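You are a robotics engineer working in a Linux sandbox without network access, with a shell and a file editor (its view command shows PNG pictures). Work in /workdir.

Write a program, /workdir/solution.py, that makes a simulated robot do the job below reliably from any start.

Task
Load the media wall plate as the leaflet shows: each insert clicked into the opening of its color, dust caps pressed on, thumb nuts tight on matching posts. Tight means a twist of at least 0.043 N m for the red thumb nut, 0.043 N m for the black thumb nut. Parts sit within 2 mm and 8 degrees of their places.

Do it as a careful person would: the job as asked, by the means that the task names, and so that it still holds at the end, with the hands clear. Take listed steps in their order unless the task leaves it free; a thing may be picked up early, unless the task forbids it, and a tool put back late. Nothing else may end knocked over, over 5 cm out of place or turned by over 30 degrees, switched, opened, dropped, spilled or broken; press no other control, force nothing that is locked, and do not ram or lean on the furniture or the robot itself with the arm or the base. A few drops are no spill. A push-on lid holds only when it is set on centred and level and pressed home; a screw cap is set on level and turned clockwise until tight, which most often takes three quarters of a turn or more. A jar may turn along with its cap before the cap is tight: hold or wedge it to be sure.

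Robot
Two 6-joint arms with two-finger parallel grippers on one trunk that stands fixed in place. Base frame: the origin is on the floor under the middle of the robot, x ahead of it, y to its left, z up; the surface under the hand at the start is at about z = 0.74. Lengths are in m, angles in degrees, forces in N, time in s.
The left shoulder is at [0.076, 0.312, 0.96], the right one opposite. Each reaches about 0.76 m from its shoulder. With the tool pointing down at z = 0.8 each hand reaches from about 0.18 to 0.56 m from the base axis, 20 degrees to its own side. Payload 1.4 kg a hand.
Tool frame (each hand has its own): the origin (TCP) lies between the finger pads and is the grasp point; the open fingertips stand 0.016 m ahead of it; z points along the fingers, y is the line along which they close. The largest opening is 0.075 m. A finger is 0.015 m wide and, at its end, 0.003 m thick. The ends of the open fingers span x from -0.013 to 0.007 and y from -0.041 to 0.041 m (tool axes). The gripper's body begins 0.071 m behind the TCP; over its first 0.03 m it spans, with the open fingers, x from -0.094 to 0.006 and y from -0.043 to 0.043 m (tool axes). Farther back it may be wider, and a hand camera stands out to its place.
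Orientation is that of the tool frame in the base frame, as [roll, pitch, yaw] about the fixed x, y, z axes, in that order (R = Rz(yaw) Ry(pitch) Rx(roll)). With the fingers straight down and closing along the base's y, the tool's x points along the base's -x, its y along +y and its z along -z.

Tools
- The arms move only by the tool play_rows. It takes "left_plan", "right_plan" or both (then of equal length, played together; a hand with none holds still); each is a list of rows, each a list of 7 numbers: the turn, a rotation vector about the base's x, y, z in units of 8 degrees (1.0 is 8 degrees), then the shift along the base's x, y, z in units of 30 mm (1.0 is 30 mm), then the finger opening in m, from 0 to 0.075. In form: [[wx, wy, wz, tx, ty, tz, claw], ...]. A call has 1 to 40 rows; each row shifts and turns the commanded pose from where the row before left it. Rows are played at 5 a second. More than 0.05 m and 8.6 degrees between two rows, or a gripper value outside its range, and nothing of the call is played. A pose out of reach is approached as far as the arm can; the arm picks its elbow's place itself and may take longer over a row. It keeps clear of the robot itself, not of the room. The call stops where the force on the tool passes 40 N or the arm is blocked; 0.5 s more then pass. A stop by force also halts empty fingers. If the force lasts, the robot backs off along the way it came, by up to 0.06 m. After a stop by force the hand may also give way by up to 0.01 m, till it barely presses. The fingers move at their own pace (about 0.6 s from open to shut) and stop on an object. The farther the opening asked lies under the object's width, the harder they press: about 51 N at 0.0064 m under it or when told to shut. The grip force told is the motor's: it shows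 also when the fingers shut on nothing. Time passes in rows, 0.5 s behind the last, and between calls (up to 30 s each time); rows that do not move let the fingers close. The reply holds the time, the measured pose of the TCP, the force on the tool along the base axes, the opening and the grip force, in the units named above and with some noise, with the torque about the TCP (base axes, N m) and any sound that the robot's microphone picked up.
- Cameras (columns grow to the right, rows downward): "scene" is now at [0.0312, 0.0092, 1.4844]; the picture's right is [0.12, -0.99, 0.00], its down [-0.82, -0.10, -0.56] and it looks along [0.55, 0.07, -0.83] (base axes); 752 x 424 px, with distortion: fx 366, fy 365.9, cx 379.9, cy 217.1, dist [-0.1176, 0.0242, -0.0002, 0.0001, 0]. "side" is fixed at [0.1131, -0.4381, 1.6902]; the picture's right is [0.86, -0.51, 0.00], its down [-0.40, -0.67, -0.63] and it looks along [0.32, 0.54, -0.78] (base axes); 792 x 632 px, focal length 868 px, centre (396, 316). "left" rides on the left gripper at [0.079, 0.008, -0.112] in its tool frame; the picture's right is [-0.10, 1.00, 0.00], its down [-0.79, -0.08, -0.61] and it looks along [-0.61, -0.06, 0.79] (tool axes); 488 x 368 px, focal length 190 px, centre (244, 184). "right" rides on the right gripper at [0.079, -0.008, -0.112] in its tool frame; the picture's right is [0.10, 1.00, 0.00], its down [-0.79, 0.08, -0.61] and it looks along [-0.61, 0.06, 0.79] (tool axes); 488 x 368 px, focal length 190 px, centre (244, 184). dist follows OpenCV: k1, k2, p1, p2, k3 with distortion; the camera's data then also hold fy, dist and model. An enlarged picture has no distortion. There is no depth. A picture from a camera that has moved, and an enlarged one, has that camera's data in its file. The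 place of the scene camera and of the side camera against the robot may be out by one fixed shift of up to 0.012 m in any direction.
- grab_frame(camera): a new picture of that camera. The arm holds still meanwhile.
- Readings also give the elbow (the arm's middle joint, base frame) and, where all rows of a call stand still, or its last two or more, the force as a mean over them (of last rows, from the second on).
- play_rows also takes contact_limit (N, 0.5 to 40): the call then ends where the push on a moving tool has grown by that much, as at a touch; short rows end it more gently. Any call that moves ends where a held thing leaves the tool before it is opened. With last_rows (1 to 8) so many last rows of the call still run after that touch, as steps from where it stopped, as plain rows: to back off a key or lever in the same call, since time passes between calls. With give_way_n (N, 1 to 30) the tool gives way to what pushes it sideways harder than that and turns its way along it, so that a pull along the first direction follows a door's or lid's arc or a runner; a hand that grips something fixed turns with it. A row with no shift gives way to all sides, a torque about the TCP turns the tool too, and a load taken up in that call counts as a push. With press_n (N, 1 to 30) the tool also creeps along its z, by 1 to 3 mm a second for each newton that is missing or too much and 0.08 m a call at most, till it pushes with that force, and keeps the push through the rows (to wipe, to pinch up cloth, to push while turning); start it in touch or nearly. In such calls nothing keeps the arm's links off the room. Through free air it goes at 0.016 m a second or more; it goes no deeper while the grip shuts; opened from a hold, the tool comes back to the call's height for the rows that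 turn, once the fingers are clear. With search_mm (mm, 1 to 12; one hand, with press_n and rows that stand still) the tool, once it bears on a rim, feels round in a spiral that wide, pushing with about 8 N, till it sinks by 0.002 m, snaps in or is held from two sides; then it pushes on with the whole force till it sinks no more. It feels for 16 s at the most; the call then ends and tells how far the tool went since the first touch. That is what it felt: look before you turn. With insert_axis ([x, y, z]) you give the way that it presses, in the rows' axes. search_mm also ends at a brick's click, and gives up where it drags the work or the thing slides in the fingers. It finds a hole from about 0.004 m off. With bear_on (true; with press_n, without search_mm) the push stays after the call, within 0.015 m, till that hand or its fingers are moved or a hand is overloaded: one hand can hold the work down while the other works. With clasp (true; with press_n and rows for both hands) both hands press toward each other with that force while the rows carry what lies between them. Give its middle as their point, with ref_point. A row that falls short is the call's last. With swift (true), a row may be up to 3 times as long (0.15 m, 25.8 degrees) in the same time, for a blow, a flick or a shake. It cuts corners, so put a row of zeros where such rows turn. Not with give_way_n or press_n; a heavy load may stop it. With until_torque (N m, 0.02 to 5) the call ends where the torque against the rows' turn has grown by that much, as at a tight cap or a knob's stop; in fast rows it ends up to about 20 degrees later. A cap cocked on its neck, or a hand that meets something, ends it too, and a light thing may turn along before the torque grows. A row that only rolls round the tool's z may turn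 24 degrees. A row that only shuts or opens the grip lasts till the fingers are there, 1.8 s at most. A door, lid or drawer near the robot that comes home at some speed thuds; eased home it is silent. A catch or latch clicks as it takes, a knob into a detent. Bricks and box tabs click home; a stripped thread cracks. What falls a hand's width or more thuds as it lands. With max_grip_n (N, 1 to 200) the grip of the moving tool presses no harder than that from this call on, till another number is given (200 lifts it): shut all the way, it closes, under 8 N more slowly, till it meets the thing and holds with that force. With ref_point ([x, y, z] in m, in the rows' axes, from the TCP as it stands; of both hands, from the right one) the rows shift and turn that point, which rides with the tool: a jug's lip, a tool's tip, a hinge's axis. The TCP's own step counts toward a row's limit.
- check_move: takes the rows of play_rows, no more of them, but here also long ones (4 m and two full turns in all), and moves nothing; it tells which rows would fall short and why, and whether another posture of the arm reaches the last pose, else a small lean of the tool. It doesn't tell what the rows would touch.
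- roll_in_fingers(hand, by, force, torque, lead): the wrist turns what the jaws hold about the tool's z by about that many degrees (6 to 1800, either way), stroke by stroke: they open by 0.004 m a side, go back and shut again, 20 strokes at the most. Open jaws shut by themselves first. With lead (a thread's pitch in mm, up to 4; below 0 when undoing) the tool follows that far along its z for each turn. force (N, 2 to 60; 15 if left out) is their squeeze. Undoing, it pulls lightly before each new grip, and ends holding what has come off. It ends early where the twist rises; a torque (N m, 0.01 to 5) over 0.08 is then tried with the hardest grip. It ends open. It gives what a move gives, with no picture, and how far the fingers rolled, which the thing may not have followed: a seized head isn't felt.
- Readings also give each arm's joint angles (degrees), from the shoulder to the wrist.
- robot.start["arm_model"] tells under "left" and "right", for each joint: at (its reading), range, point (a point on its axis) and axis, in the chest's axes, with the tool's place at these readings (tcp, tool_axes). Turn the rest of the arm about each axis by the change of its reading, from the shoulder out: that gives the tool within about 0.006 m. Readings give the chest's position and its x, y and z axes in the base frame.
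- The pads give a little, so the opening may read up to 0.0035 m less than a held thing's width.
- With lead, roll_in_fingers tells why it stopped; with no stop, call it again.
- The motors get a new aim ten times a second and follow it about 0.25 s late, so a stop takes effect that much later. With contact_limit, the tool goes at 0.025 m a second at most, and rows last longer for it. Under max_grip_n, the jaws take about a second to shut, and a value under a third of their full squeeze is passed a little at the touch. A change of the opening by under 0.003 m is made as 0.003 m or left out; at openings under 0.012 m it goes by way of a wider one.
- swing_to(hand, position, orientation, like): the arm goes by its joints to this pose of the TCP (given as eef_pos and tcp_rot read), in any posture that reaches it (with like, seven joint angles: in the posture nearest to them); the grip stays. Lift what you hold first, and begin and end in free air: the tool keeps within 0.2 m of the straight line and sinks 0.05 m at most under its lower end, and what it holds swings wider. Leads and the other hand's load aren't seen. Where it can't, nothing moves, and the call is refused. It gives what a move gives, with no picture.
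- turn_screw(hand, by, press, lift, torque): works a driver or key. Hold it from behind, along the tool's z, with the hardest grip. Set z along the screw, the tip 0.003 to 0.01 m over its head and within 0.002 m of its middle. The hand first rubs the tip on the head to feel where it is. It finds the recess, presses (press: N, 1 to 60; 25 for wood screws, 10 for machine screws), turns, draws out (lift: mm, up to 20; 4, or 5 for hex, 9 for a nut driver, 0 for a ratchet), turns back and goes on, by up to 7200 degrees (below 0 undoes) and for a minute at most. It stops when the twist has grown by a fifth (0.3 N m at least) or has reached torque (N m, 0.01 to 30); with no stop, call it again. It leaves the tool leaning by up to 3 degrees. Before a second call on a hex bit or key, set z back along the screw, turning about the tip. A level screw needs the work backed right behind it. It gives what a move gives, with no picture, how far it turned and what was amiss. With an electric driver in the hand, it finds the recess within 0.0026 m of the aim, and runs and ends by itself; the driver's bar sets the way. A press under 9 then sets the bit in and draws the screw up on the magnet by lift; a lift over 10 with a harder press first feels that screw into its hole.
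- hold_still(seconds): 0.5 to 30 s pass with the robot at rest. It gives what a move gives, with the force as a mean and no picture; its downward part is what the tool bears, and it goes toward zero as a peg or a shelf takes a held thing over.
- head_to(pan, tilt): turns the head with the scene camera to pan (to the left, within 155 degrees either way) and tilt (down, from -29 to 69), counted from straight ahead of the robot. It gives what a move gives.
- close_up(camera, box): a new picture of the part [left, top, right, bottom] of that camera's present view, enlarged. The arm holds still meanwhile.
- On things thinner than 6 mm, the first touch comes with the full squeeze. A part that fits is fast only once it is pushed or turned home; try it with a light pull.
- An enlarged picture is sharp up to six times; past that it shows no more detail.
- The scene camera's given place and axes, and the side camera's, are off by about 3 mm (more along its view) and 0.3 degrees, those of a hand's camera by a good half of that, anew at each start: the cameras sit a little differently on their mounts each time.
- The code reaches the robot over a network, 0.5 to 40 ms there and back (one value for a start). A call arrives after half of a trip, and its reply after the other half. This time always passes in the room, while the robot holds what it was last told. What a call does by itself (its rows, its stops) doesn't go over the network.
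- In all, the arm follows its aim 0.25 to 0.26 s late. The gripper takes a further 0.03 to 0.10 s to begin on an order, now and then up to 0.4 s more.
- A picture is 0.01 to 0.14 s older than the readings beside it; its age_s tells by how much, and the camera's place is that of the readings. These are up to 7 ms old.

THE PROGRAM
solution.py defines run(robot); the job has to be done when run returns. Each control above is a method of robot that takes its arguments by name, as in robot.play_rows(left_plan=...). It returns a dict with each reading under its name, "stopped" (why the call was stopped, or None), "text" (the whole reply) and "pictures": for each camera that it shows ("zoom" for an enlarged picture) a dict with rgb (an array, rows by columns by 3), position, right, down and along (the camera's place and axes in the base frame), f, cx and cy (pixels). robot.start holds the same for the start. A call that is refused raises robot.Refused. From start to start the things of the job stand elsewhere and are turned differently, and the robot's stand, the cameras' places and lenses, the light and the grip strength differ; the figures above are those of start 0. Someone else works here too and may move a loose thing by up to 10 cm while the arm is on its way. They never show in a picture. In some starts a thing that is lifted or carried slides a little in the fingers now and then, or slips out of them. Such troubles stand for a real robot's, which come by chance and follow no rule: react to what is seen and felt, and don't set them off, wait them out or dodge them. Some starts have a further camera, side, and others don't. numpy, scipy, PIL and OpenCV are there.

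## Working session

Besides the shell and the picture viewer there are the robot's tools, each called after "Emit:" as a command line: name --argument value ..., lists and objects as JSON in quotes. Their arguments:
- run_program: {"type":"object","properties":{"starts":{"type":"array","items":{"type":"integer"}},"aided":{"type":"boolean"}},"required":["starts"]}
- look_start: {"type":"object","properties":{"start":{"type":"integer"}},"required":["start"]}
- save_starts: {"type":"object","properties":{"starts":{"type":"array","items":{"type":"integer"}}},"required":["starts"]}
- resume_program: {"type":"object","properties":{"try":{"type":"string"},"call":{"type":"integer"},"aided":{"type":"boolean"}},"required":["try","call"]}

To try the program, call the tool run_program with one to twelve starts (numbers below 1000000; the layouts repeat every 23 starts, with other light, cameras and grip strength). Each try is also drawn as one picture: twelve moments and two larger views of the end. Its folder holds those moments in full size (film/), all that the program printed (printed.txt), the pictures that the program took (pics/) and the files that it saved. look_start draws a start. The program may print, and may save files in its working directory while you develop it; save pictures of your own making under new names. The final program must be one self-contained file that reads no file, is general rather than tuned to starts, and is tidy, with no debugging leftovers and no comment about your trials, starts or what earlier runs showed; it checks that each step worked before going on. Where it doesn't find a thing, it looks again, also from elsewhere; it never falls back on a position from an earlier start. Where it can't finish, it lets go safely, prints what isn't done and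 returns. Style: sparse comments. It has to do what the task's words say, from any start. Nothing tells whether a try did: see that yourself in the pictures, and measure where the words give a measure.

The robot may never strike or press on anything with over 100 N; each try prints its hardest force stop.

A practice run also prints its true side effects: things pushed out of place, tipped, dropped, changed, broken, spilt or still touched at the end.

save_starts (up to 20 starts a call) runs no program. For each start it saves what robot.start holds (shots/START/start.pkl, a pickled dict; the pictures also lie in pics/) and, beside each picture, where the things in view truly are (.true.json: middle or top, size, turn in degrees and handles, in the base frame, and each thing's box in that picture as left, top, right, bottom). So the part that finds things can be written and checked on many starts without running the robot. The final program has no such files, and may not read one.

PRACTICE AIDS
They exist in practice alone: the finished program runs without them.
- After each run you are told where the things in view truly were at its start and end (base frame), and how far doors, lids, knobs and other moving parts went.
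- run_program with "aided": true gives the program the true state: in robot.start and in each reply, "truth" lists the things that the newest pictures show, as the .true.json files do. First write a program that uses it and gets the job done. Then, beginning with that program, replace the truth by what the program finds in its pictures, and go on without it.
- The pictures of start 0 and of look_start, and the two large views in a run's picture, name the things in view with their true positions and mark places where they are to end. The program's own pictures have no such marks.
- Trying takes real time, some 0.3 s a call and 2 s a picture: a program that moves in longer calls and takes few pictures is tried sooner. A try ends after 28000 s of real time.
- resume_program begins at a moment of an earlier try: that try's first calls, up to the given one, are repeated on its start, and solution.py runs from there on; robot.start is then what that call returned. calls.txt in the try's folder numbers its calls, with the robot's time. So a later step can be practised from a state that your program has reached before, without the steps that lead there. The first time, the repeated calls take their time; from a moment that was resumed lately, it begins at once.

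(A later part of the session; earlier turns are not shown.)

```bash
cd /workdir && cat src/h_job.py
```

```text
# ---------------------------------------------------------------- the job

TILES = [(x, y, 0.75) for x in (0.58, 0.36) for y in (0.35, 0.03, -0.29)]
CALIBRATION = (((-0.08, 0.1, 0.16), -70, 10), ((-0.04, 0.05, 0.12), -20, 25), ((-0.08, 0, 0.13), 15, 20),
               ((-0.15, 0.03, 0.09), -10, 50), ((-0.03, 0.2, 0.11), -45, 25))
PUSHES = (8, 11, 14, 17, 20, 24, 28, 33, 39, 46)


def across(T):
    """The way up from a grasp that keeps the part between the fingers."""
    return unit(Z - T[2, 1] * T[:3, 1])


class Job:
    def __init__(self, robot):
        self.robot, self.world, self.rng = robot, World(), np.random.default_rng(0)
        self.arms = [Arm(robot, hand) for hand in HANDS]
        self.lens, self.scene_camera, self.tiles = None, None, []

    # ------------------------------------------------------------ moving

    def travel(self, arm, T):
        """Move up, across and down to T, no higher than need be."""
        for other in self.arms:
            if other is not arm:
                self.park(other)
        arm.parked, others = False, self.world.others(arm.part)
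        points, margins = hand_points(round(1000 * arm.gap), round(1000 * max(arm.gap, arm.claw)))
        if arm.part:
            points = np.vstack([points, apply(arm.held, arm.part.model.at[::6])])
        cloud = points, np.r_[margins, np.zeros(len(points) - len(margins))] + 0.008

        def above(S, floor):
            return raised(S, max(0, floor - apply(S, points)[:, 2].min()))

        home = tool_pose((0.35, 0.25 * arm.side, 0.92), 0, 10)
        for floor, via in ((0, []), (0.775, []), (0.8, []), (0.835, []), (0.87, []), (0.87, [home])):
            stops, path = [arm.joints(above(S, floor)) for S in (arm.tool(), *via, T)], []
            for a, b in zip(stops, stops[1:]):
                steps = np.linspace(0, np.pi, 3 + int(np.abs(b - a).max() / 5))
                path += [above(arm.tool(a + (b - a) * (1 - np.cos(s)) / 2), floor) for s in steps]
            if room(np.array(path), cloud, others).min() > 1:
                break
        if path[0][2, 3] > arm.tool()[2, 3] + 0.002:
            arm.line(path[0], 0.02, still=0)
        if not arm.in_step:
            arm.swing(arm.q)
        arm.follow(arm.joints(path[1:]))
        if path[-1][2, 3] > T[2, 3] + 0.002:
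            arm.line(T, 0.02)
        if np.abs(arm.q - arm.joints(T)).max() > 4:
            arm.in_step = False
            say('short', arm.q, arm.joints(T))  #dbg
            raise Trouble('the arm fell short')

    def park(self, arm):
        if not arm.parked:
            T = tool_pose((0.2, 0.47 * arm.side, 0.97), 50 * arm.side, 0)
            arm.claw = OPEN
            if self.world.holder is not None:
                self.travel(arm, T)
            arm.swing(arm.joints(T))
            arm.parked = True

    # ------------------------------------------------------------ seeing

    def scene(self, point, width, white=(255, 255, 255)):
        return View(zoom(self.robot, 'scene', self.lens, camera_of(self.lens), point, width), self.scene_camera, white)

    def survey(self):
        """Find the holder, the boards, the leaflet and all loose parts with the head's camera."""
        world = self.world
        for arm in self.arms:
            self.park(arm)
        if self.lens is None:
            self.robot.head_to(pan=0, tilt=55)
            self.lens = self.robot.grab_frame(camera='scene')['pictures']['scene']
            self.scene_camera = camera_of(self.lens)
        overview = self.scene((0.62, 0.03, 0.76), 1.15)
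        found = world.scan(overview, world.holder_model, PLATE_TOP, (0.45, 0.6), 1)
        if not found:
            raise Trouble('the wall plate was not found')
        T, close = found[0], self.scene(found[0][:3, 3], 0.32)
        for reach in (10, 4):
            T = fit([close], world.holder_model, T, spread_of((0.3, 0.3, 3), 15 if world.holder is None else np.array([9, 9, 0.3])), (), reach)
        white = world.white(close, T)
        if world.holder is None:
            overview.camera = self.scene_camera = raised(self.scene_camera, PLATE_TOP - T[2, 3])
        world.move_holder(pose(rot(Z, np.degrees(np.arctan2(T[1, 0], T[0, 0]))), (*T[:2, 3], PLATE_TOP)))
        self.tiles = [self.scene(point, 0.4, white) for point in TILES]
        world.boards = [fit(self.tiles, world.board_model, T, spread_of((0.1, 0.1, 2), np.array([4, 4, 0.5])), (), 6)
                        for T in world.scan(overview, world.board_model, BOARD_TOP, (0.45, 0.6), 2)]
        world.leaflet = next(iter(world.scan(overview, world.leaflet_model, TABLE, (0.72,), 1)), world.leaflet)
        world.find_parts(self.tiles, [part for part in world.parts if not part.seated])
        log_survey(self)  #dbg

    def calibrate(self, arm):
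        """Learn the arm's errors from how its camera sees the plate."""
        world, sightings, whites = self.world, [], []
        for offset, yaw, tilt in CALIBRATION:
            point = world.holder[:3, 3]
            T = tool_pose(point + np.array(offset) * [1, arm.side, 1], yaw * arm.side, tilt)
            poses = np.array([shifted(T, np.array([-0.6, 0.8 * arm.side, 0]) * back) for back in np.arange(0, 0.25, 0.01)])
            self.travel(arm, poses[np.maximum(strain(arm, poses), 0.1).argmin()])
            if not sightings:
                arm.find_fingers()
            view = arm.look(point, 0.29)
            score, T = locate(view, world.holder_model, world.holder, 100, spread_of(5, 20), arm.body(), (-4, 0, 4), (0.9, 0.95, 1, 1.05, 1.1))
            say('cal', arm.hand, round(score, 2), gap_of(world.holder, T))  #dbg
            if score > 0.45:
                sightings.append((arm.q, world.holder @ inv(T) @ view.camera))
                whites.append(world.white(view, T))
                arm.calibrate(sightings)
        if len(sightings) < 3:
            raise Trouble(f'the {arm.hand} camera did not find the plate')
        arm.white = np.median(whites, axis=0)
        say('   offsets', arm.offsets, arm.base * 1000, 'residual', arm.residual, 'white', arm.white)  #dbg

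    def vantage(self, arm, point, like=None):
        """Bring the hand's camera to where it has a clear view of a point and what is round it."""
        T = np.array([tool_pose(point, yaw, tilt) @ pose(None, (0.004, 0, -back))
                      for yaw in range(-180, 180, 15) for tilt in range(-30, 45, 10) for back in (0.05, 0.07, 0.09)])
        T = T[strain(arm, T) < NEVER]
        points, margins = hand_points(75, 75)
        T = T[room(T, (points, margins + 0.012), self.world.others()) > 1]
        if not len(T):
            raise Trouble('the place is out of reach')
        eyes = T[:, :3, :3] @ EYE + T[:, :3, 3]
        sight = eyes - point
        distance = np.linalg.norm(sight, axis=1)
        ring = point + 0.012 * np.array([0 * X, X, Y, -X, -Y])
        cost = strain(arm, T) + 2 * np.mean([~in_sight(eyes, p, self.world.fixtures()) for p in ring], axis=0)
        cost += ((np.degrees(np.arcsin(sight[:, 2] / distance)) - 52) / 30) ** 2 + 5 * distance + 0.15 * self.rng.random(len(T))
        if like is not None:
            cost += 0.25 * np.linalg.norm(T[:, :3, :3] - like[:3, :3], axis=(1, 2))
        arm.claw = OPEN
        self.travel(arm, T[cost.argmin()])

    def registered(self, arm, point):
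        """A wide view from the hand, its camera put right by the holder or else a board that it shows."""
        view, world, anchored = arm.look(point, 0.22), self.world, False
        for i, (model, T) in enumerate([(world.holder_model, world.holder)] + [(world.board_model, T) for T in world.boards]):
            others = [o for o in world.others() if o[1] is not T] + arm.body()
            if len(view.outline(model, T, others)[0]) > 0.12 * len(model.at):
                origin = pose(None, point)
                group = Group([(model, T)], origin)
                spread = spread_of((0.1, 0.1, 2), np.array([4, 4, 0.5])) if anchored else spread_of((0.7, 0.7, 2), 4)
                score, seen = locate(view, group, origin, 0.012 * view.scale(point), spread, others)
                say('   register', i, round(score, 2), gap_of(origin, seen)); show(view, [(group, seen)], 'register', others)  #dbg
                if score < 0.3:
                    raise Trouble('things are not where they stood')
                if anchored:
                    world.boards[i - 1] = seen @ inv(origin) @ T
                else:
                    view.camera, anchored = origin @ inv(seen) @ view.camera, True
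        return view

    def inspect(self, arm, part, like=None):
        """See from close by how the part lies."""
        point = part.last_seen = part.middle()
        self.vantage(arm, point, like)
        wide = self.registered(arm, point)
        close = arm.look(point, 0.1)
        close.camera = wide.camera
        found = self.world.recognise(close, part, point, arm.body(), slack=0.004)
        show(close, [(part.model, T) for _, T in found[:1]], 'inspect', self.world.others(part) + arm.body())  #dbg
        evidence, T = found[0] if found else (0, None)
        if evidence < 25:
            evidence, T = self.world.search([wide], part, arm.body())
        say('   inspect', [round(e) for e, _ in found], round(evidence), T is not None and gap_of(part.pose, T), T is not None and versus_truth(self, part, T))  #dbg
        if evidence < 25:
            part.not_at.append(point)
            raise Trouble('it is not where it was seen')
        part.pose = self.world.settled(part, T)

    def find(self, part):
        """Look for a part with the head's camera, then with the hands' cameras behind and beside things."""
        world = self.world
        self.survey()
        hideouts = [apply(T, (x, 0.075, -0.004)) for T in world.boards for x in (-0.055, 0.055)]
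        hideouts += [apply(world.holder, (x, y, -0.03)) for x, y in ((-0.06, 0.1), (0.06, 0.1), (0.125, 0), (-0.125, 0))]
        near = world.holder[:3, 3] if part.last_seen is None else part.last_seen
        kin = [p.middle() for p in world.parts if p.pose is not None and (p.is_nut or p.has_rods) == (part.is_nut or part.has_rods) and not p.seated]
        for point in sorted(hideouts, key=lambda p: np.linalg.norm(p - np.mean(kin or [near], axis=0))):
            if part.pose is not None:
                return
            arm = self.nearer(point)
            self.vantage(arm, point)
            evidence, T = world.search([self.registered(arm, point)], part, arm.body())
            say('   sweep', point, round(evidence))  #dbg
            part.pose = world.settled(part, T) if evidence > 30 else None
        if part.pose is None:
            part.not_at = []
            raise Trouble('it was not found')

    def nearer(self, point):
        return self.arms[int(point[1] < 0)]

    def sight(self, arm, part, T, reach, spread, others=()):
        """The part's pose as the hand's camera sees it. Its distance, which a picture tells poorly, is trusted only in part."""
        middle, others = part.middle(T), [*others, *arm.body()]
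        view = arm.look(middle, 2.7 * (part.model.radius + reach))
        score, seen = locate(view, part.model, T, reach * view.scale(middle), spread, others)
        ray = unit(part.middle(seen) - view.eye)
        say('   sight', round(score, 2), gap_of(pose(arm.tool()[:3, :3], middle), pose(seen[:3, :3] @ T[:3, :3].T @ arm.tool()[:3, :3], part.middle(seen))), 'depth %.1f' % (1000 * (part.middle(seen) - middle) @ ray)); show(view, [(part.model, seen)], 'sight', others)  #dbg
        if score < 0.3:
            raise Trouble('it is not where it should be')
        return shifted(seen, -(0.3 if part.is_insert else 0.6) * ((part.middle(seen) - middle) @ ray) * ray)

    def sight_held(self, arm, others=()):
        part, tool = arm.part, arm.tool()
        axes = np.kron(np.eye(2), tool[:3, :3])
        spread = axes @ spread_of((0.7, 2, 0.7), np.array([2, 1, 2])) @ axes.T
        arm.held = inv(tool) @ self.sight(arm, part, tool @ arm.held, 0.006, spread, others)

    def sight_holder(self, arm, T, point, reach=0.005):
        """The holder's pose as the hand's camera sees it, T being the expected one."""
        world, origin = self.world, pose(None, point)
        seated = [(p.model, T @ inv(world.holder) @ p.pose) for p in world.parts if p.seated]
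        group = Group([(world.holder_model, T), *seated], origin)
        others = arm.body() + ([(arm.part.model, arm.tool() @ arm.held)] if arm.part else [])
        view = arm.look(point - 0.01 * Z, 0.19)
        score, seen = locate(view, group, origin, reach * view.scale(point), spread_of(0.7, 2), others)
        say('   holder', round(score, 2), gap_of(origin, seen)); show(view, [(group, seen)], 'holder', others)  #dbg
        if score < 0.35:
            raise Trouble('the plate is not where it stood')
        return seen @ inv(origin) @ T

    # ------------------------------------------------------------ taking and leaving

    def take(self, part, grasp):
        arm, G, T = grasp.arm, grasp.tool, part.pose
        up, others = across(T @ G), self.world.others(part)
        arm.claw = min(OPEN, grasp.width + 2 * grasp.spare + 0.001)
        self.travel(arm, shifted(T @ G, 0.03 * up))
        for height, reach in ((0.014, 0.01), (0.003, 0.005), (0, 0.003)):
            seen = self.sight(arm, part, T, reach, spread_of((0.7, 0.7, 2), 3), others)
            others, T = [(model, shifted(S, part.middle(seen) - part.middle(T))) for model, S in others], seen
            goal = shifted(T @ G, height * up)
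            if height:
                arm.line(goal, 0.005, learn=height > 0.01)
            arm.settle(goal, apply(goal, PAD), 0.0008, 0.002 if height else 0.0008, 2, 2)
        miss = gap_of(T @ G @ pose(None, PAD), arm.tool() @ pose(None, PAD))
        arm.grip(0, 15 if not (part.is_insert and grasp.exact) else 200 if grasp.width < 0.025 else 25)
        say('   gripped', miss, 'gap %.1f of %.1f' % (1000 * arm.gap, 1000 * grasp.width), arm.force)  #dbg
        if arm.gap < 0.4 * grasp.width:
            raise Trouble('the fingers missed it')
        arm.part, part.last_seen = part, part.middle()
        arm.held = pose(None, PAD) @ twist(np.r_[np.radians(-miss[:3]), -miss[3:] / 1000] * [0, 1, 0, 1, 0, 1]) @ pose(None, -PAD) @ inv(G)

    def lift(self, arm, height=0.03):
        arm.line(raised(arm.tool(), height), 0.007, learn=False)

    def release(self, arm):
        part, arm.part = arm.part, None
        part.pose = self.world.seat(part) if part.seated else arm.tool() @ arm.held
        arm.grip(arm.gap + 0.011)
        arm.line(shifted(arm.tool(), 0.035 * across(arm.tool())), 0.008, learn=False)

    def put_down(self, arm, T):
        goal = T @ inv(arm.held)
        self.travel(arm, raised(goal, 0.02))
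        arm.line(raised(goal, -0.002), 0.005, learn=False)
        say('   put', gap_of(goal, arm.tool()), arm.force)  #dbg
        self.release(arm)

    # ------------------------------------------------------------ mounting

    def align(self, arm, holder, place, height, within):
        """Bring the held part over its place on the holder, so that the shoulder lowers it to this height dead on."""
        part = arm.part
        tip = -height * Z if part.is_insert else 0 * Z
        for turn in range(7):
            goal = raised(holder @ place, height)
            point = apply(goal, tip)
            up = (0.003 + 2 * within) * arm.arc(point)
            if turn == 0:
                arm.line(shifted(goal, up + 0.001 * Z) @ inv(arm.held), 0.005, learn=False)
            arm.settle(shifted(goal, up) @ inv(arm.held), point + up, 0.8 * within, 0.002, 1.5)
            holder = self.sight_holder(arm, holder, point)
            if turn < 2:
                self.sight_held(arm, self.on_holder(holder))
            error = apply(arm.tool() @ arm.held, tip) - apply(raised(holder @ place, height), tip)
            miss = np.linalg.norm(error - error[2] * arm.arc(point))
            say('   align', 1000 * (error - error[2] * arm.arc(point)), 'over %.1f' % (1000 * error[2]), gap_of(holder @ place, arm.tool() @ arm.held)[:3], arm.force)  #dbg
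            if miss < within * (1 + 0.2 * turn) and abs(error[2] - up[2]) < 0.0035:
                break
        return holder, error[2]

    def on_holder(self, holder):
        world = self.world
        return [(world.holder_model, holder)] + [(p.model, holder @ inv(world.holder) @ p.pose) for p in world.parts if p.seated]

    def height_over(self, arm, holder, place):
        """How far the held part stands over its seat, and the holder's pose."""
        holder = self.sight_holder(arm, holder, (holder @ place)[:3, 3])
        self.sight_held(arm, self.on_holder(holder))
        say('   over seat', gap_of(holder @ place, arm.tool() @ arm.held), arm.force, truth_of(self, arm.part))  #dbg
        return (inv(holder @ place) @ arm.tool() @ arm.held)[2, 3], holder

    def set_in(self, arm, seat):
        """Set the held part in as far as it goes without force."""
        part, holder = arm.part, self.world.holder
        place, tip = inv(holder) @ seat, max(part.rim, -part.model.low[2])
        self.travel(arm, raised(seat, tip + 0.03) @ inv(arm.held))
        holder, over = self.sight_holder(arm, holder, seat[:3, 3], 0.012), 1
        for attempt in range(6):
            if part.has_rods and over > tip - 0.004:
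                holder, over = self.align(arm, holder, place, tip - 0.002, 0.0012)
                arm.sink(over + 0.004, (arm.tool() @ arm.held)[:3, 3])
                over, holder = self.height_over(arm, holder, place)
            if not part.has_rods or over < tip - 0.002:
                holder, over = self.align(arm, holder, place, part.rim - 0.0005, 0.0005)
                arm.sink(over + 0.0035, (arm.tool() @ arm.held)[:3, 3])
                over, holder = self.height_over(arm, holder, place)
            if over < part.rim - 0.0012:
                arm.line(raised(arm.tool(), part.catch - over), 0.003, learn=False)
                return holder, place
            self.lift(arm, 0.004)
        raise Trouble('it did not go in')

    def press(self, arm, holder, place):
        """Push the held part down, harder each time, till it clicks. Tells whether it is fast."""
        part, rest, q = arm.part, arm.aim, arm.q
        point, clicked = part.middle(arm.tool() @ arm.held), False
        arm.grip(0, 200 if part.is_insert else 18)
        low = rest + arm.load(q, point, 4)
        for force in PUSHES:
            top = rest + arm.load(q, point, force)
            try:
                arm.play([low, (low + top) / 2, top, top, low, low], swift=True)
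            except Trouble:
                pass
            clicked = 'snap' in arm.reply['text'] or 'click' in arm.reply['text']
            say('   push', force, clicked, gap_of(holder @ place, arm.tool() @ arm.held), arm.force)  #dbg
            if clicked or not arm.in_step:
                break
        arm.play([arm.q] * 2)
        over, holder = self.height_over(arm, holder, place)
        if not clicked and over < 0.002:
            self.lift(arm, 0.012)
            return self.height_over(arm, holder, place)[0] < 0.003
        return clicked and over < 0.003

    def strokes(self, part):
        """The arm and the tool poses of the widest clockwise sweep round a nut on its post."""
        centre, others, found = apply(self.world.seat(part), 0.0115 * Z), self.world.others(part), []
        for arm, tilt in itertools.product(self.arms, (25, 30, 35, 40, 45)):
            T = np.array([tool_pose(centre, yaw, tilt) @ pose(None, -PAD) for yaw in range(150, -151, -5)])
            good = (strain(arm, T) < 0.35) & (room(T, hand_points(15, 32), others) > 1.3)
            for free, run in itertools.groupby(range(len(T)), good.__getitem__):
                run = list(run)
                if free and len(run) > 5:
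                    spare = max(len(run) - 23, 0) // 2
                    found.append((min(len(run), 23) - 0.1 * tilt, arm, T[run[spare:len(run) - spare]]))
        if not found:
            raise Trouble('there is no room to turn it')
        return max(found, key=lambda f: f[0])[1:]

    def screw(self, part):
        """Turn a nut that sits on its post, stroke by stroke, till it is down and the fingers slip on it."""
        world = self.world
        arm, tools = self.strokes(part)
        place, holder, twists, tight = inv(world.holder) @ world.seat(part), world.holder, [], 0
        say('   strokes', arm.hand, desc(tools[0]), desc(tools[-1]))  #dbg
        tools, over = inv(holder) @ tools, (inv(world.seat(part)) @ part.pose)[2, 3]
        arm.claw = 0.033
        self.travel(arm, raised(holder @ tools[0], 0.03))
        holder = self.sight_holder(arm, holder, (holder @ place)[:3, 3], 0.012)
        arm.line(holder @ tools[0], 0.008)
        for stroke in range(70):
            if stroke % 5 == 0 or tight == 3:
                holder = self.sight_holder(arm, holder, (holder @ place)[:3, 3])
                seen = self.sight(arm, part, raised(holder @ place, over), 0.004, spread_of(1, np.array([0.7, 0.7, 3])), self.on_holder(holder))
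                before, over = over, (inv(holder @ place) @ seen)[2, 3]
                say('   nut over %.2f' % (1000 * over), truth_of(self, part))  #dbg
                if tight == 3 and over < 0.0012:
                    part.seated, part.pose = True, world.seat(part)
                    break
                if tight == 3 or stroke >= 15 and over > part.catch - 0.001:
                    raise Trouble('it does not run on its thread')
            start, axis = holder @ tools[0], (holder @ place)[:3, 3]
            arm.settle(start, apply(start, PAD), 0.001, 0.0012, 3, 2)
            arm.grip(0, 10 if stroke < 3 else 20)
            if arm.gap < 0.01:
                raise Trouble('the fingers missed it')
            path = arm.joints(holder @ tools)
            arm.follow([q + arm.load(q, axis, 2 if stroke < 3 else 1) for q in path[1:]], learn=False)
            twists.append(arm.torque[2])
            tight = tight + 1 if twists[-1] > np.median(twists[:15]) + 0.06 else 0
            say('   stroke', stroke, '%.2f' % twists[-1], 'gap %.1f' % (1000 * arm.gap), arm.force, gap_of(arm.tool(path[-1]) @ pose(None, PAD), arm.tool() @ pose(None, PAD)), round(arm.reply['t']))  #dbg
            arm.claw = 0.033
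            arm.play([arm.aim, arm.q])
            arm.follow(path[-2::-1], still=0, learn=False)
        self.lift(arm, 0.04)

    def choose(self, planner, shunned):
        grasp = planner.grasp(shunned) if len(shunned) < 3 else None
        return grasp or planner.pinch(self.rng, shunned)

    def step(self, part, shunned):
        """Bring the part one move nearer to being mounted."""
        world = self.world
        if part.pose is None:
            self.find(part)
        planner = Planner(world, self.arms, part)
        grasp = planner.grasp(shunned)
        if grasp:
            self.inspect(grasp.arm, part, part.pose @ grasp.tool)
        else:
            self.inspect(self.nearer(part.middle()), part)
        started = world.started(part)
        if started and part.is_nut:
            return self.screw(part)
        grasp = self.choose(planner, shunned)
        if grasp is None:
            raise Trouble('the fingers cannot get at it')
        arm = grasp.arm
        say('   grasp', arm.hand, desc(part.pose @ grasp.tool), 'w %.1f spare %.0f cost %.2f' % (1000 * grasp.width, 1000 * grasp.spare, grasp.cost), 'exact' if grasp.exact else planner.pinched, 'started' * started)  #dbg
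        shunned.append(part.pose @ grasp.tool)
        self.take(part, grasp)
        if started and grasp.exact:
            holder = self.sight_holder(arm, world.holder, part.middle(), 0.01)
            part.seated = self.press(arm, holder, inv(world.holder) @ world.seat(part))
        if not part.seated:
            self.lift(arm)
            self.sight_held(arm)
            shunned.clear()
            found = planner.destination(arm, arm.held, arm.gap, grasp.exact)
            if found is None:
                raise Trouble('there is no place to leave it')
            T, is_seat = found
            say('   to', desc(T @ inv(arm.held)), part.middle(T), is_seat)  #dbg
            if not is_seat:
                return self.put_down(arm, T)
            holder, place = self.set_in(arm, T)
            if not part.is_nut and lever(arm.tool()) < LONGEST_LEVER + 0.01:
                part.seated = self.press(arm, holder, place)
        self.release(arm)

    def recover(self):
        """After trouble: leave what is held on the table, and get the hands clear."""
        for arm in self.arms:
            try:
                if arm.part and arm.gap > 0.003:
                    self.lift(arm)
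                    found = Planner(self.world, self.arms, arm.part).destination(arm, arm.held, arm.gap, False)
                    self.put_down(arm, found[0] if found else arm.part.pose)
                elif not arm.parked:
                    arm.part = None
                    arm.grip(max(arm.claw, arm.gap + 0.011))
                    self.lift(arm, 0.04)
            except Trouble:
                arm.part = None

    def mount(self, part):
        shunned, troubles = [], 0
        for _ in range(20):
            say(part.name, round(self.robot.hold_still(seconds=0.5)['t']))  #dbg
            try:
                self.step(part, shunned)
            except Trouble as trouble:
                say('   TROUBLE', trouble)  #dbg
                troubles += 1
                self.recover()
                part.pose = self.world.seat(part) if part.seated else None
            if part.seated or troubles > 6:
                return


def run(robot):
    job = Job(robot)
    job.survey()
    for arm in job.arms:
        job.calibrate(arm)
    for part in job.world.parts:
        if skip(job, part): continue  #dbg
        if part.home[0] is None or part.home[0].seated:
            job.mount(part)
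    for arm in job.arms:
        job.park(arm)
    print('not done:', [part.name for part in job.world.parts if not part.seated])
```

```bash
cd /workdir && cat src/e_arm.py src/a_kin.py
```

```text
# ---------------------------------------------------------------- arms

STIFFNESS = np.array([80, 80, 80, 10, 10, 10.0])
OPEN = 0.075


class Trouble(Exception):
    """A step did not go as planned."""


def gap_of(A, B):
    """Turn (degrees) and shift (mm) from A to B, in A's axes."""
    D = inv(A) @ B
    return np.r_[np.degrees(rotvec(D[:3, :3])), 1000 * D[:3, 3]]


class Arm:
    """One arm, driven in joint angles so that friction and softness can be allowed for."""

    def __init__(self, robot, hand):
        self.robot, self.hand, self.side = robot, hand, side_of(hand)
        self.read(robot.hold_still(seconds=0.5))
        self.aim, self.claw, self.in_step, self.parked = self.q, OPEN, False, False
        self.lens, self.white = robot.grab_frame(camera=hand)['pictures'][hand], (255, 255, 255)
        self.mount = self.rated_mount = inv(self.read_pose) @ camera_of(self.lens)
        self.offsets, self.base = np.zeros(6), np.zeros(3)
        self.lag = np.array([[0.4, 1.4, 1, 1, 1, 0.7], [-0.4, -1.4, -1, -1, -1, -0.7]])
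        self.part = self.held = None

    def read(self, reply):
        h, self.reply = self.hand, reply
        R = Rotation.from_euler('xyz', reply[h + '_tcp_rot'], degrees=True).as_matrix()
        self.read_pose = pose(R, reply[h + '_eef_pos'])
        self.q = solve_arm(h, self.read_pose)[0]
        self.gap, self.torque = reply[h + '_finger_gap'], np.array(reply[h + '_torque'])
        self.force = np.array(reply.get(h + '_mean force', reply[h + '_ft_force']))  #dbg

    def tool(self, q=None):
        return shifted(arm_frames(self.hand, (self.q if q is None else q) + self.offsets)[1], self.base)

    def body(self):
        return [(hand_model(round(1000 * self.gap)), self.tool())]

    def solve(self, T):
        T = np.array(T)
        T[..., :3, 3] -= self.base
        q, reach, _ = solve_arm(self.hand, T)
        q = q - self.offsets
        return q, reach, np.minimum(q - LOW, HIGH - q).min(-1)

    def joints(self, T):
        return np.clip(self.solve(T)[0], LOW + [0, 0, 18, 0, 0, 0], HIGH)

    def jacobian(self, q, point):
        """Shift of a point that rides with the tool, and the tool's turn, for each radian of each joint."""
        T = self.tool(q)
        moved = [self.tool(q + d) @ inv(T) for d in np.eye(6) * 0.01]
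        return np.array([np.r_[apply(D, point) - point, rotvec(D[:3, :3])] for D in moved]).T / np.radians(0.01)

    def arc(self, point):
        """The way along which the shoulder alone raises a point, for each metre of height."""
        way = self.jacobian(self.q, point)[:3, 1]
        return way / way[2]

    def look(self, point, width):
        camera = self.tool() @ self.mount
        return View(zoom(self.robot, self.hand, self.lens, camera, point, width), camera, self.white, shaded=True)

    def swing(self, q):
        """Go by the robot's own joint move, after which the motors' aims are known exactly."""
        T = arm_frames(self.hand, q)[1]
        turn = Rotation.from_matrix(T[:3, :3]).as_euler('xyz', degrees=True)
        self.robot.swing_to(hand=self.hand, position=T[:3, 3].tolist(), orientation=turn.tolist(), like=np.insert(q, 2, 0).tolist())
        self.aim, self.in_step = q, True
        self.play([q] * 2)

    def play(self, aims, **options):
        """Send the motors through these joint angles."""
        path, pace = [self.aim], 3 if options.get('swift') else 1
        for q in aims:
            A, B, last = arm_frames(self.hand, path[-1])[1], arm_frames(self.hand, q)[1], path[-1]
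            n = 1 + int(max(np.linalg.norm(B[:3, 3] - A[:3, 3]) / 0.04, angle(B @ inv(A)) / 7, np.abs(q - last).max() / 9) / pace)
            path += [last + (q - last) * (i + 1) / n for i in range(n)]
        poses = [arm_frames(self.hand, q)[1] for q in path]
        rows = [[*(np.degrees(rotvec(B[:3, :3] @ A[:3, :3].T)) / 8).tolist(), *((B[:3, 3] - A[:3, 3]) / 0.03).tolist(), float(self.claw)]
                for A, B in zip(poses, poses[1:])]
        for i in range(0, len(rows), 40):
            self.read(self.robot.play_rows(**{self.hand + '_plan': rows[i:i + 40]}, **options))
            if extra(self.reply): say('      >', *extra(self.reply))  #dbg
            if self.reply['stopped']:
                self.aim, self.in_step = self.q, False
                raise Trouble(self.reply['stopped'])
        self.aim = path[-1]

    def follow(self, path, still=1, learn=True):
        """Bring the joints along this path; each motor's aim leads by what its friction takes."""
        before, last, lead, aims = self.q, self.q, np.clip(self.aim - self.q, self.lag[1], self.lag[0]), []
        for q in path:
            moving = np.abs(q - last) > 0.04
            lead = np.where(moving, np.where(q > last, self.lag[0], self.lag[1]), lead)
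            last = np.where(moving, q, last)
            aims.append(q + lead)
        self.play(aims + aims[-1:] * still)
        for way in range(2 * learn):
            moved = (lead == self.lag[way]) & (np.abs(self.q - before) > 0.6)
            self.lag[way] += 0.5 * moved * np.clip(self.aim - self.q - self.lag[way], -0.6, 0.6)

    def line(self, T, step=0.012, **options):
        A = self.tool()
        n = 1 + int(max(np.linalg.norm(T[:3, 3] - A[:3, 3]) / step, angle(T @ inv(A)) / 5))
        self.follow(self.joints([blend(A, T, (i + 1) / n) for i in range(n)]), **options)

    def settle(self, T, point, within=0.0005, up=0.0015, turn=1.5, rounds=4):
        """Bring a point that rides with the tool to its place, taking up small errors in the wrist.

        An error in height is counted along the arc on which the shoulder would lower the point."""
        local, push = apply(inv(T), point), np.zeros(6)
        weigh = np.diag(1 / np.r_[within, within, up, np.full(3, np.radians(turn))])
        weigh[:2, 2] = -self.arc(point)[:2] / within
        for _ in range(rounds):
            now = self.tool()
            error = weigh @ np.r_[point - apply(now, local), rotvec(T[:3, :3] @ now[:3, :3].T)]
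            if np.abs(error).max() < 1:
                return
            J = weigh @ self.jacobian(self.q, apply(now, local)) * np.radians(1)
            choices = []
            for free in itertools.product((0, 1), repeat=6):
                step = np.linalg.solve((J * free).T @ (J * free) + 0.03 * np.eye(6), (J * free).T @ error)
                scatter = (J * free * [0.15, 0.25, 0.25, 0.15, 0.15, 0.15]) ** 2
                choices.append((((error - J @ step) ** 2).sum() + 0.5 * scatter.sum() + 0.03 * step @ step, step))
            step, before = min(choices, key=lambda c: c[0])[1], self.q
            self.follow([self.q + step + np.where(push * step > 0, push, 0)] * 2, still=0, learn=False)
            stuck = (np.abs(step) > 0.04) & (np.abs(self.q - before) < np.minimum(0.08, 0.4 * np.abs(step)))
            push = stuck * (np.where(push * step > 0, push, 0) + 0.15 * np.sign(step))

    def sink(self, depth, point):
        """Lower a point by the shoulder alone, so that the other joints stay where they were set. A light touch ends it."""
        shoulder = np.eye(6)[1]
        goal = self.q[1] - np.degrees(depth / self.jacobian(self.q, point)[2, 1])
        aim = self.aim + shoulder * max(self.q[1] + self.lag[0, 1] - 0.5 - self.aim[1], 0)
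        while goal - self.q[1] > 0.08 and aim[1] - self.q[1] < self.lag[0, 1] + 1:
            last, aim = aim, aim + shoulder * np.clip(0.8 * (goal - self.q[1]), 0.15, 0.6)
            self.play([(last + aim) / 2, aim])

    def load(self, q, point, force):
        """How far the motors' aims must lead for the tool to bear down on a point with this force."""
        return np.degrees(-force * self.jacobian(q, point)[2] / STIFFNESS)

    def grip(self, opening, force=None):
        self.claw = float(np.clip(opening, 0, OPEN))
        self.play([self.aim], **({'max_grip_n': force} if force else {}))

    def find_fingers(self):
        """Correct the camera's place on the gripper by where it sees the open fingers."""
        tool, wire = self.tool(), finger_outline(1000 * OPEN)
        view = self.look(tool[:3, 3], 0.135)
        fits = [locate(view, wire, tool @ pose(None, self.mount[:3, 2] * d), 16, spread_of(0.2, 2)) for d in (-0.003, 0, 0.003)]
        score, T = max(fits, key=lambda f: f[0])
        say('fingers', self.hand, round(score, 2), gap_of(tool, T))  #dbg
        if score > 0.3:
            self.mount = self.rated_mount = shifted(self.mount, -apply(inv(tool), T[:3, 3]))

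    def calibrate(self, sightings):
        """Fit the joints' offsets to pairs of joint readings and true poses of the hand's camera."""
        def mount(x):
            return self.rated_mount @ twist(np.r_[np.radians(x[9:12]), x[12:] / 1000])

        def misfit(x):
            gaps = [gap_of(shifted(arm_frames(self.hand, q + x[:6])[1], x[6:9] / 1000) @ mount(x), C) for q, C in sightings]
            return np.r_[np.ravel(np.array(gaps) * [4, 4, 4, 1, 1, 1]), x / np.repeat([2, 2, 5, 0.15, 0.3], 3)]

        x = least_squares(misfit, np.zeros(15), loss='soft_l1', f_scale=2).x
        self.offsets, self.base, self.mount = x[:6], x[6:9] / 1000, mount(x)
        self.residual = np.abs(misfit(x)[:-15].reshape(-1, 6)).max(0) / [4, 4, 4, 1, 1, 1]  #dbg
import collections
import functools
import itertools

import cv2
import numpy as np
from scipy.optimize import least_squares
from scipy.spatial.transform import Rotation

HANDS = ('left', 'right')
X, Y, Z = np.eye(3)


def unit(v):
    v = np.asarray(v, float)
    return v / max(np.linalg.norm(v), 1e-12)


def rot(axis, degrees):
    return cv2.Rodrigues(unit(axis) * np.radians(degrees))[0]


def rotvec(R):
    return Rotation.from_matrix(R).as_rotvec()


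def angle(R):
    return np.degrees(np.arccos(np.clip((np.trace(R[:3, :3]) - 1) / 2, -1, 1)))


def between(a, b):
    return np.degrees(np.arccos(np.clip(unit(a) @ unit(b), -1, 1)))


def pose(R=None, p=(0, 0, 0)):
    T = np.eye(4)
    if R is not None:
        T[:3, :3] = R
    T[:3, 3] = p
    return T


def inv(T):
    return pose(T[:3, :3].T, -T[:3, :3].T @ T[:3, 3])


def apply(T, points):
    return np.asarray(points, float) @ T[:3, :3].T + T[:3, 3]


def shifted(T, d):
    return pose(T[:3, :3], T[:3, 3] + d)


def raised(T, height):
    return T + (pose(None, height * Z) - np.eye(4))


def twist(v):
    return pose(cv2.Rodrigues(np.array(v[:3], float))[0], v[3:6])


def blend(A, B, s):
    turn = cv2.Rodrigues(s * rotvec(B[:3, :3] @ A[:3, :3].T))[0]
    return pose(turn @ A[:3, :3], (1 - s) * A[:3, 3] + s * B[:3, 3])


DOWN = np.diag([-1.0, 1.0, -1.0])
UPPER, FORE, FORE_BEND = 0.264, np.hypot(0.245, 0.06), np.arctan2(0.06, 0.245)
WRIST, HAND, HAND_OFF = 0.074, 0.1663, 0.044
LOW = np.array([-148, -88, 2, -88, 2, -118.0])
HIGH = np.array([173, 118, 175, 88, 178, 118.0])


def side_of(hand):
    return 1.0 if hand == 'left' else -1.0


def solve_arm(hand, T):
    """Joint angles for a stack of tool poses, and the room left in reach (m) and joint range (degrees)."""
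    T = np.asarray(T, float)
    s = side_of(hand)
    R = T[..., :3, :3]
    w = T[..., :3, 3] - R @ np.array([HAND_OFF, 0, HAND]) - np.array([0.06, 0.3 * s, 0.96])
    az = np.arctan2(w[..., 1], w[..., 0])
    c, n = np.cos(az)[..., None], np.sin(az)[..., None]
    M = np.stack([c * R[..., 0, :] + n * R[..., 1, :], c * R[..., 1, :] - n * R[..., 0, :], R[..., 2, :]], -2) @ DOWN
    pitch = np.arctan2(M[..., 0, 2], M[..., 2, 2])
    sway = -np.arcsin(np.clip(M[..., 1, 2], -1, 1))
    roll = np.arctan2(M[..., 1, 0], M[..., 1, 1])
    r = np.hypot(w[..., 0], w[..., 1]) - 0.02 + WRIST * np.sin(pitch)
    h = w[..., 2] + WRIST * np.cos(pitch)
    d = np.maximum(np.hypot(r, h), 1e-6)
    bend = np.arccos(np.clip((d * d - UPPER ** 2 - FORE ** 2) / (2 * UPPER * FORE), -1, 1))
    q1 = np.arctan2(r, h) - np.arctan2(FORE * np.sin(bend), UPPER + FORE * np.cos(bend))
    q2 = bend + FORE_BEND
    q = np.degrees(np.stack([-s * az, q1, q2, pitch + np.pi - q1 - q2, np.pi / 2 + s * sway, s * roll], -1))
    return q, UPPER + FORE - d, np.minimum(q - LOW, HIGH - q).min(-1)


def arm_frames(hand, q):
    """Shoulder, elbow, wrist and hand-root points and the tool pose for six joint angles."""
    s = side_of(hand)
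    A = rot(Z, -s * q[0])
    shoulder = np.array([0.06, 0.3 * s, 0.96]) + A @ [0.02, 0, 0]
    elbow = shoulder + A @ rot(Y, q[1]) @ [0, 0, UPPER]
    wrist = elbow + A @ rot(Y, q[1] + q[2] - 90) @ [0.245, 0, 0.06]
    B = A @ rot(Y, q[1] + q[2] + q[3] - 180)
    root = wrist - B @ [0, 0, WRIST]
    R = B @ rot(X, s * (q[4] - 90)) @ rot(Z, s * q[5]) @ DOWN
    return np.array([shoulder, elbow, wrist, root]), pose(R, root + R @ [HAND_OFF, 0, HAND])
```

```bash
cd /workdir && cat src/b_shapes.py src/c_things.py
```

```text
# ---------------------------------------------------------------- shapes


class Solid:
    """A convex body between two matching outlines."""

    def __init__(self, low, high, paint=None, round_=False, edges=True):
        low, high = np.asarray(low, float), np.asarray(high, float)
        n = len(low)
        self.points, self.paint = np.vstack([low, high]), paint
        self.middle = self.points.mean(0)
        self.radius = np.linalg.norm(self.points - self.middle, axis=1).max()
        self.faces = [[i, (i + 1) % n, n + (i + 1) % n, n + i] for i in range(n)] + [list(range(n)), list(range(n, 2 * n))]
        normals = []
        for face in self.faces:
            p = self.points[face]
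            normal = unit(np.cross(p - p.mean(0), np.roll(p, -1, 0) - p.mean(0)).sum(0))
            normals.append(normal if normal @ (p.mean(0) - self.middle) > 0 else -normal)
        self.normals = np.array(normals)
        self.levels = (self.points @ self.normals.T).max(0)
        self.edges = []
        for i in range(n if edges else 0):
            j = (i + 1) % n
            self.edges += [(low[i], high[i], normals[i - 1], normals[i], round_),
                           (low[i], low[j], normals[i], normals[n], edges == 'outline'),
                           (high[i], high[j], normals[i], normals[n + 1], edges == 'outline')]

    def pierced(self, points, ways, first, last):
        """Where lines through the points enter and leave the body, within these bounds."""
        rate = ways @ self.normals.T
        t = (self.levels - points @ self.normals.T) / np.where(np.abs(rate) < 1e-12, 1e-12, rate)
        return np.where(rate < 0, t, first).max(-1), np.where(rate >= 0, t, last).min(-1)

    def hides(self, points, eye):
        enter, leave = self.pierced(points, eye - points, 0, 1)
        return (leave - enter) * np.linalg.norm(eye - points, axis=1) > 3e-4

    def distance(self, points):
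        return (points @ self.normals.T - self.levels).max(-1)


def rectangle(w, d, z, x=0.0, y=0.0):
    return np.array([[x + i * w / 2, y + j * d / 2, z] for i, j in ((-1, -1), (1, -1), (1, 1), (-1, 1))]) / 1000


def circle(d, z, x=0.0, y=0.0, n=20):
    a = np.arange(n) * 2 * np.pi / n
    return np.c_[x + d / 2 * np.cos(a), y + d / 2 * np.sin(a), np.full(n, z)] / 1000


def box(w, d, z0, z1, paint=None, x=0.0, y=0.0, **k):
    return Solid(rectangle(w, d, z0, x, y), rectangle(w, d, z1, x, y), paint, **k)


def rod(d, z0, z1, paint=None, top=None, **k):
    return Solid(circle(d, z0), circle(top or d, z1), paint, round_=True, **k)


class Model:
    """Solids and drawn outlines, sampled along their edges and over their faces."""

    def __init__(self, solids, outlines=(), step=0.001, spots=None):
        self.solids, self.outlines, self.step = solids, [outline for outline, _ in outlines], step
        self.points = np.vstack([s.points for s in solids])
        self.low, self.high = self.points.min(0), self.points.max(0)
        self.middle = (self.low + self.high) / 2
        self.radius = np.linalg.norm(self.points - self.middle, axis=1).max()
        edges = [e for s in solids for e in s.edges]
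        for outline, normal in outlines:
            edges += [(a, b, normal, normal, False) for a, b in zip(outline, np.roll(outline, -1, 0))]
        rows = []
        for a, b, na, nb, smooth in edges:
            n = max(1, int(np.linalg.norm(b - a) / step))
            rows += [[*(a + (b - a) * (i + 0.5) / n), *unit(b - a), *na, *nb, smooth] for i in range(n)]
        rows = np.array(rows).reshape(-1, 13)
        rows = rows[np.sort(np.unique(np.round(rows[:, :3], 5), axis=0, return_index=True)[1])]
        rows = rows[self.distance(rows[:, :3]) > -5e-5]
        self.at, self.way, self.na, self.nb = (rows[:, i:i + 3] for i in (0, 3, 6, 9))
        self.smooth = rows[:, 12] > 0
        self.spacing = spots or 2 * step
        self.spot, self.spot_normal, self.spot_paint = self.cover(self.spacing)

    def cover(self, step):
        rng, points, normals, paints = np.random.default_rng(0), [], [], []
        for s in self.solids:
            for face, normal in zip(s.faces, s.normals):
                p = s.points[face]
                area = np.linalg.norm(np.cross(p - p[0], np.roll(p, -1, 0) - p[0]).sum(0)) / 2
                for _ in range(int(area / step ** 2 + rng.random())):
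                    i, u, v = rng.integers(len(p)), rng.random(), np.sqrt(rng.random())
                    q = p.mean(0) + 0.9 * v * (u * p[i] + (1 - u) * p[i - 1] - p.mean(0))
                    points.append(q), normals.append(normal), paints.append(s.paint or '')
        points, normals = np.array(points).reshape(-1, 3), np.array(normals).reshape(-1, 3)
        free = self.distance(points + 2e-4 * normals) > 0
        return points[free], normals[free], np.array(paints)[free]

    def distance(self, points):
        return np.min([s.distance(points) for s in self.solids], axis=0)

    def hides(self, points, eye):
        hidden = np.zeros(len(points), bool)
        for s in self.solids:
            hidden |= s.hides(points, eye)
        return hidden

    def edges_seen(self, eye):
        ray = eye - self.at
        ray /= np.linalg.norm(ray, axis=1)[:, None]
        a, b = (self.na * ray).sum(1), (self.nb * ray).sum(1)
        outline = (a > 0) != (b > 0)
        i = np.flatnonzero(outline | (~self.smooth & (np.minimum(a, b) > 0.12)))
        return i[~self.hides(self.at[i] + 5e-5 * (self.na[i] + self.nb[i]), eye)]

    def spots_seen(self, eye):
        ray = eye - self.spot
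        facing = (self.spot_normal * ray).sum(1) / np.linalg.norm(ray, axis=1)
        i = np.flatnonzero(facing > 0.15)
        i = i[~self.hides(self.spot[i] + 1e-4 * self.spot_normal[i], eye)]
        return i, facing[i]


class Group:
    """Several placed models, fitted as one."""

    def __init__(self, members, origin):
        self.members = [(model, inv(origin) @ T) for model, T in members]
        self.at = np.vstack([apply(T, model.at) for model, T in self.members])
        self.way = np.vstack([model.way @ T[:3, :3].T for model, T in self.members])

    def edges_seen(self, eye):
        seen, first = [], 0
        for model, T in self.members:
            i = first + model.edges_seen(apply(inv(T), eye))
            seen.append(i[in_sight(self.at[i], eye, [m for m in self.members if m[1] is not T])])
            first += len(model.at)
        return np.concatenate(seen)


def in_sight(points, eye, others):
    free = np.ones(len(points), bool)
    if len(points):
        middle = points.mean(0)
        reach, line = np.linalg.norm(points - middle, axis=1).max(), unit(eye - middle)
        for model, T in others:
            d = apply(T, model.middle) - middle
            if np.linalg.norm(d - max(d @ line, 0) * line) < reach + model.radius:
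                free &= ~model.hides(apply(inv(T), points + 4e-4 * line), apply(inv(T), eye))
    return free


def clearance(points, others, most=0.03):
    """Distance of each point from the nearest of the placed models."""
    flat = points.reshape(-1, 3)
    gap = np.full(len(flat), most)
    for model, T in others:
        local = apply(inv(T), flat)
        near = ((local > model.low - most) & (local < model.high + most)).all(1)
        if near.any():
            gap[near] = np.minimum(gap[near], model.distance(local[near]))
    return gap.reshape(points.shape[:-1])


class Wire:
    """Lines that are always in view."""

    def __init__(self, lines, samples=14):
        steps = (np.arange(samples)[:, None] + 0.5) / samples
        pairs = [(a, b) for line in lines for a, b in zip(line, line[1:])]
        self.at = np.vstack([a + (b - a) * (0.15 + 0.7 * steps) for a, b in pairs])
        self.way = np.repeat([unit(b - a) for a, b in pairs], samples, axis=0)

    def edges_seen(self, eye):
        return np.arange(len(self.at))


# ---------------------------------------------------------------- the things of the job

TABLE, BOARD_TOP, RACK_TOP, PLATE_TOP = 0.74, 0.752, 0.776, 0.78
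OPENINGS = {'blue': (-46, 21), 'white': (0, 21), 'red': (46, 21), 'orange': (-46, -21), 'grey': (0, -21), 'black': (46, -21)}


def holder_model():
    holes = [(rectangle(15.1, 16.7, 0, x, y), Z) for x, y in OPENINGS.values()]
    labels = [(rectangle(22.1, 9.1, 0, x, np.sign(y) * 38.6), Z) for x, y in OPENINGS.values()]
    rails = [box(189.4, 28.6, -30.7, -5, y=y) for y in (-54.9, 54.9)]
    return Model([box(161.8, 114.2, -5, 0), *rails, box(210, 159, -37.5, -30.7)], holes + labels, 0.003, 0.01)


def board_model():
    pockets = [(rectangle(15.9, 17.5, 24, x, 33), Z) for x in (-50, 0, 50)]
    return Model([box(160, 120, -12, 0), box(150, 40, 0, 24, y=33)], pockets, 0.003, 0.01)


def leaflet_model():
    lean = rot(X, 59)
    card = Solid(rectangle(420, 300, -3, y=150) @ lean.T, rectangle(420, 300, 0, y=150) @ lean.T)
    frames = [rectangle(400, 132, 0, 0, 207), rectangle(90, 68, 0, 150, 65)]
    return Model([card], [(frame @ lean.T, lean[:, 2]) for frame in frames], 0.006, 0.05)


def insert_model(paint, height, extras=(), outlines=(), width=16.6):
    nose = [box(14.5, 16.4, -7.5, 0, paint), Solid(rectangle(11.8, 13.4, -9), rectangle(14.5, 16.4, -7.5), paint)]
    return Model([box(width, 20.6, 0, height, paint), box(7.9, 21.5, 0.3, 9.2, paint), *nose, *extras], outlines)


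def jack_model(paint):
    return insert_model(paint, 14, [box(3.5, 18, 14, 22, 'white', x=x) for x in (-5, 5)])


def coupler_model():
    return insert_model('grey', 24, [box(5.4, 14.8, 24, 24.3, 'hole', edges=False)], [(rectangle(5.4, 14.8, 24.3), Z)])


def post_model(paint):
    return insert_model(paint, 14, [rod(10.2, -20, -9, 'brass'), rod(8.5, -21, -20, 'brass', 10.2),
                                    rod(5.8, 14, 24.7, 'brass'), rod(5.8, 24.7, 25.9, 'brass', 4.2)], width=16.8)


def coax_model():
    return insert_model('white', 13.1, [rod(9.2, -18.2, -9, 'brass'), rod(7.7, -19.2, -18.2, 'brass', 9.2),
                                        rod(9.2, 13.1, 24, 'brass'), rod(9.2, 24, 25, 'brass', 7.7)])


def cap_model():
    walls = [box(2.1, 23.2, 0, 8, 'white', x=x) for x in (-8.15, 8.15)] + [box(14.2, 2.1, 0, 8, 'white', y=y) for y in (-10.55, 10.55)]
    return Model([box(18.4, 23.2, 8, 10.9, 'white'), Solid(rectangle(18.4, 23.2, 10.9), rectangle(17.2, 22, 11.5), 'white'), *walls])


def nut_model(paint):
    body = [rod(13.7, 0, 0.8, paint, 14.9), rod(14.9, 0.8, 14.9, paint, edges='outline'), rod(16.1, 2.9, 14, paint, edges='outline')]
    ends = [rod(14.9, 14.9, 16, paint, 11.6, edges='outline'), rod(6.7, -0.3, 0, 'hole', edges=False)]
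    return Model(body + ends, [(circle(6.7, -0.3), -Z)], 0.0007, 0.0013)


def finger_outline(gap):
    tips = [[(4.5, s * (gap / 2 + t), 16.6) for t in (0.6, 2)] for s in (-1, 1)]
    backs = [[(7.6, s * (gap / 2 + t), z) for t, z in ((1.45, 12.6), (6.4, -15.3), (13.95, -33.4))] for s in (-1, 1)]
    return Wire([np.array(line) / 1000 for line in tips + backs])


# Sections of a finger: z, least x, most x and thickness in the tool frame (mm).
FINGER = np.array([(16.5, 1, 5.5, 2), (9, -8, 7, 3), (-15, -28, 7, 6.4), (-42, -58, 7, 17), (-52, -93, 7, 21), (-62, -94, 7, 25)])
HOUSING = [box(101, 88, -88, -62, x=-43.5, edges=False), box(60, 60, -200, -88, x=-44, edges=False),
           box(90, 24, -128, -108, x=30, edges=False), box(26, 40, -134, -106, x=86, edges=False)]
EYE, PAD = np.array([0.079, 0, -0.112]), np.array([0.002, 0, 0.012])
TRUNK = Model([box(360, 940, 740, 860, edges=False), box(260, 400, 860, 1500, edges=False)], spots=1)


@functools.lru_cache(None)
def hand_model(gap):
    """The gripper without its camera, for an opening in whole millimetres."""
    solids = []
    for s in (-1, 1):
        rings = [np.array([[a, gap / 2, z], [b, gap / 2, z], [b, gap / 2 + t, z], [a, gap / 2 + t, z]]) * [1e-3, s * 1e-3, 1e-3]
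                 for z, a, b, t in FINGER]
        solids += [Solid(u, v, edges=False) for u, v in zip(rings, rings[1:])]
    return Model(solids + HOUSING[:2], spots=1)


@functools.lru_cache(None)
def hand_points(shut, wide, fine=True):
    """Points over the room that the gripper takes between two openings (mm), and the margin that each needs."""
    points = []
    for z in (16.5, 13, 9, 4, -2, -8, -15, -24, -33, -42, -52, -62) if fine else FINGER[:, 0]:
        a, b, t = (np.interp(-z, -FINGER[:, 0], FINGER[:, i]) for i in (1, 2, 3))
        xs = np.linspace(a, b, 2 + fine * int((b - a) / (7 - 0.12 * z)))
        ys = np.linspace(wide / 2 + t, shut / 2, 3 if fine else 1)
        points += [(x / 1000, s * y / 1000, z / 1000) for x in xs for y in ys for s in (-1, 1)]
    for solid in HOUSING:
        points += itertools.product(*np.linspace(solid.points.min(0), solid.points.max(0), 3 if fine else 2).T)
    points = np.array(points)
    return points, 0.0005 + 0.032 * np.linalg.norm((points - [0.003, 0, 0.016]) * [1, 0, 1], axis=1)
```

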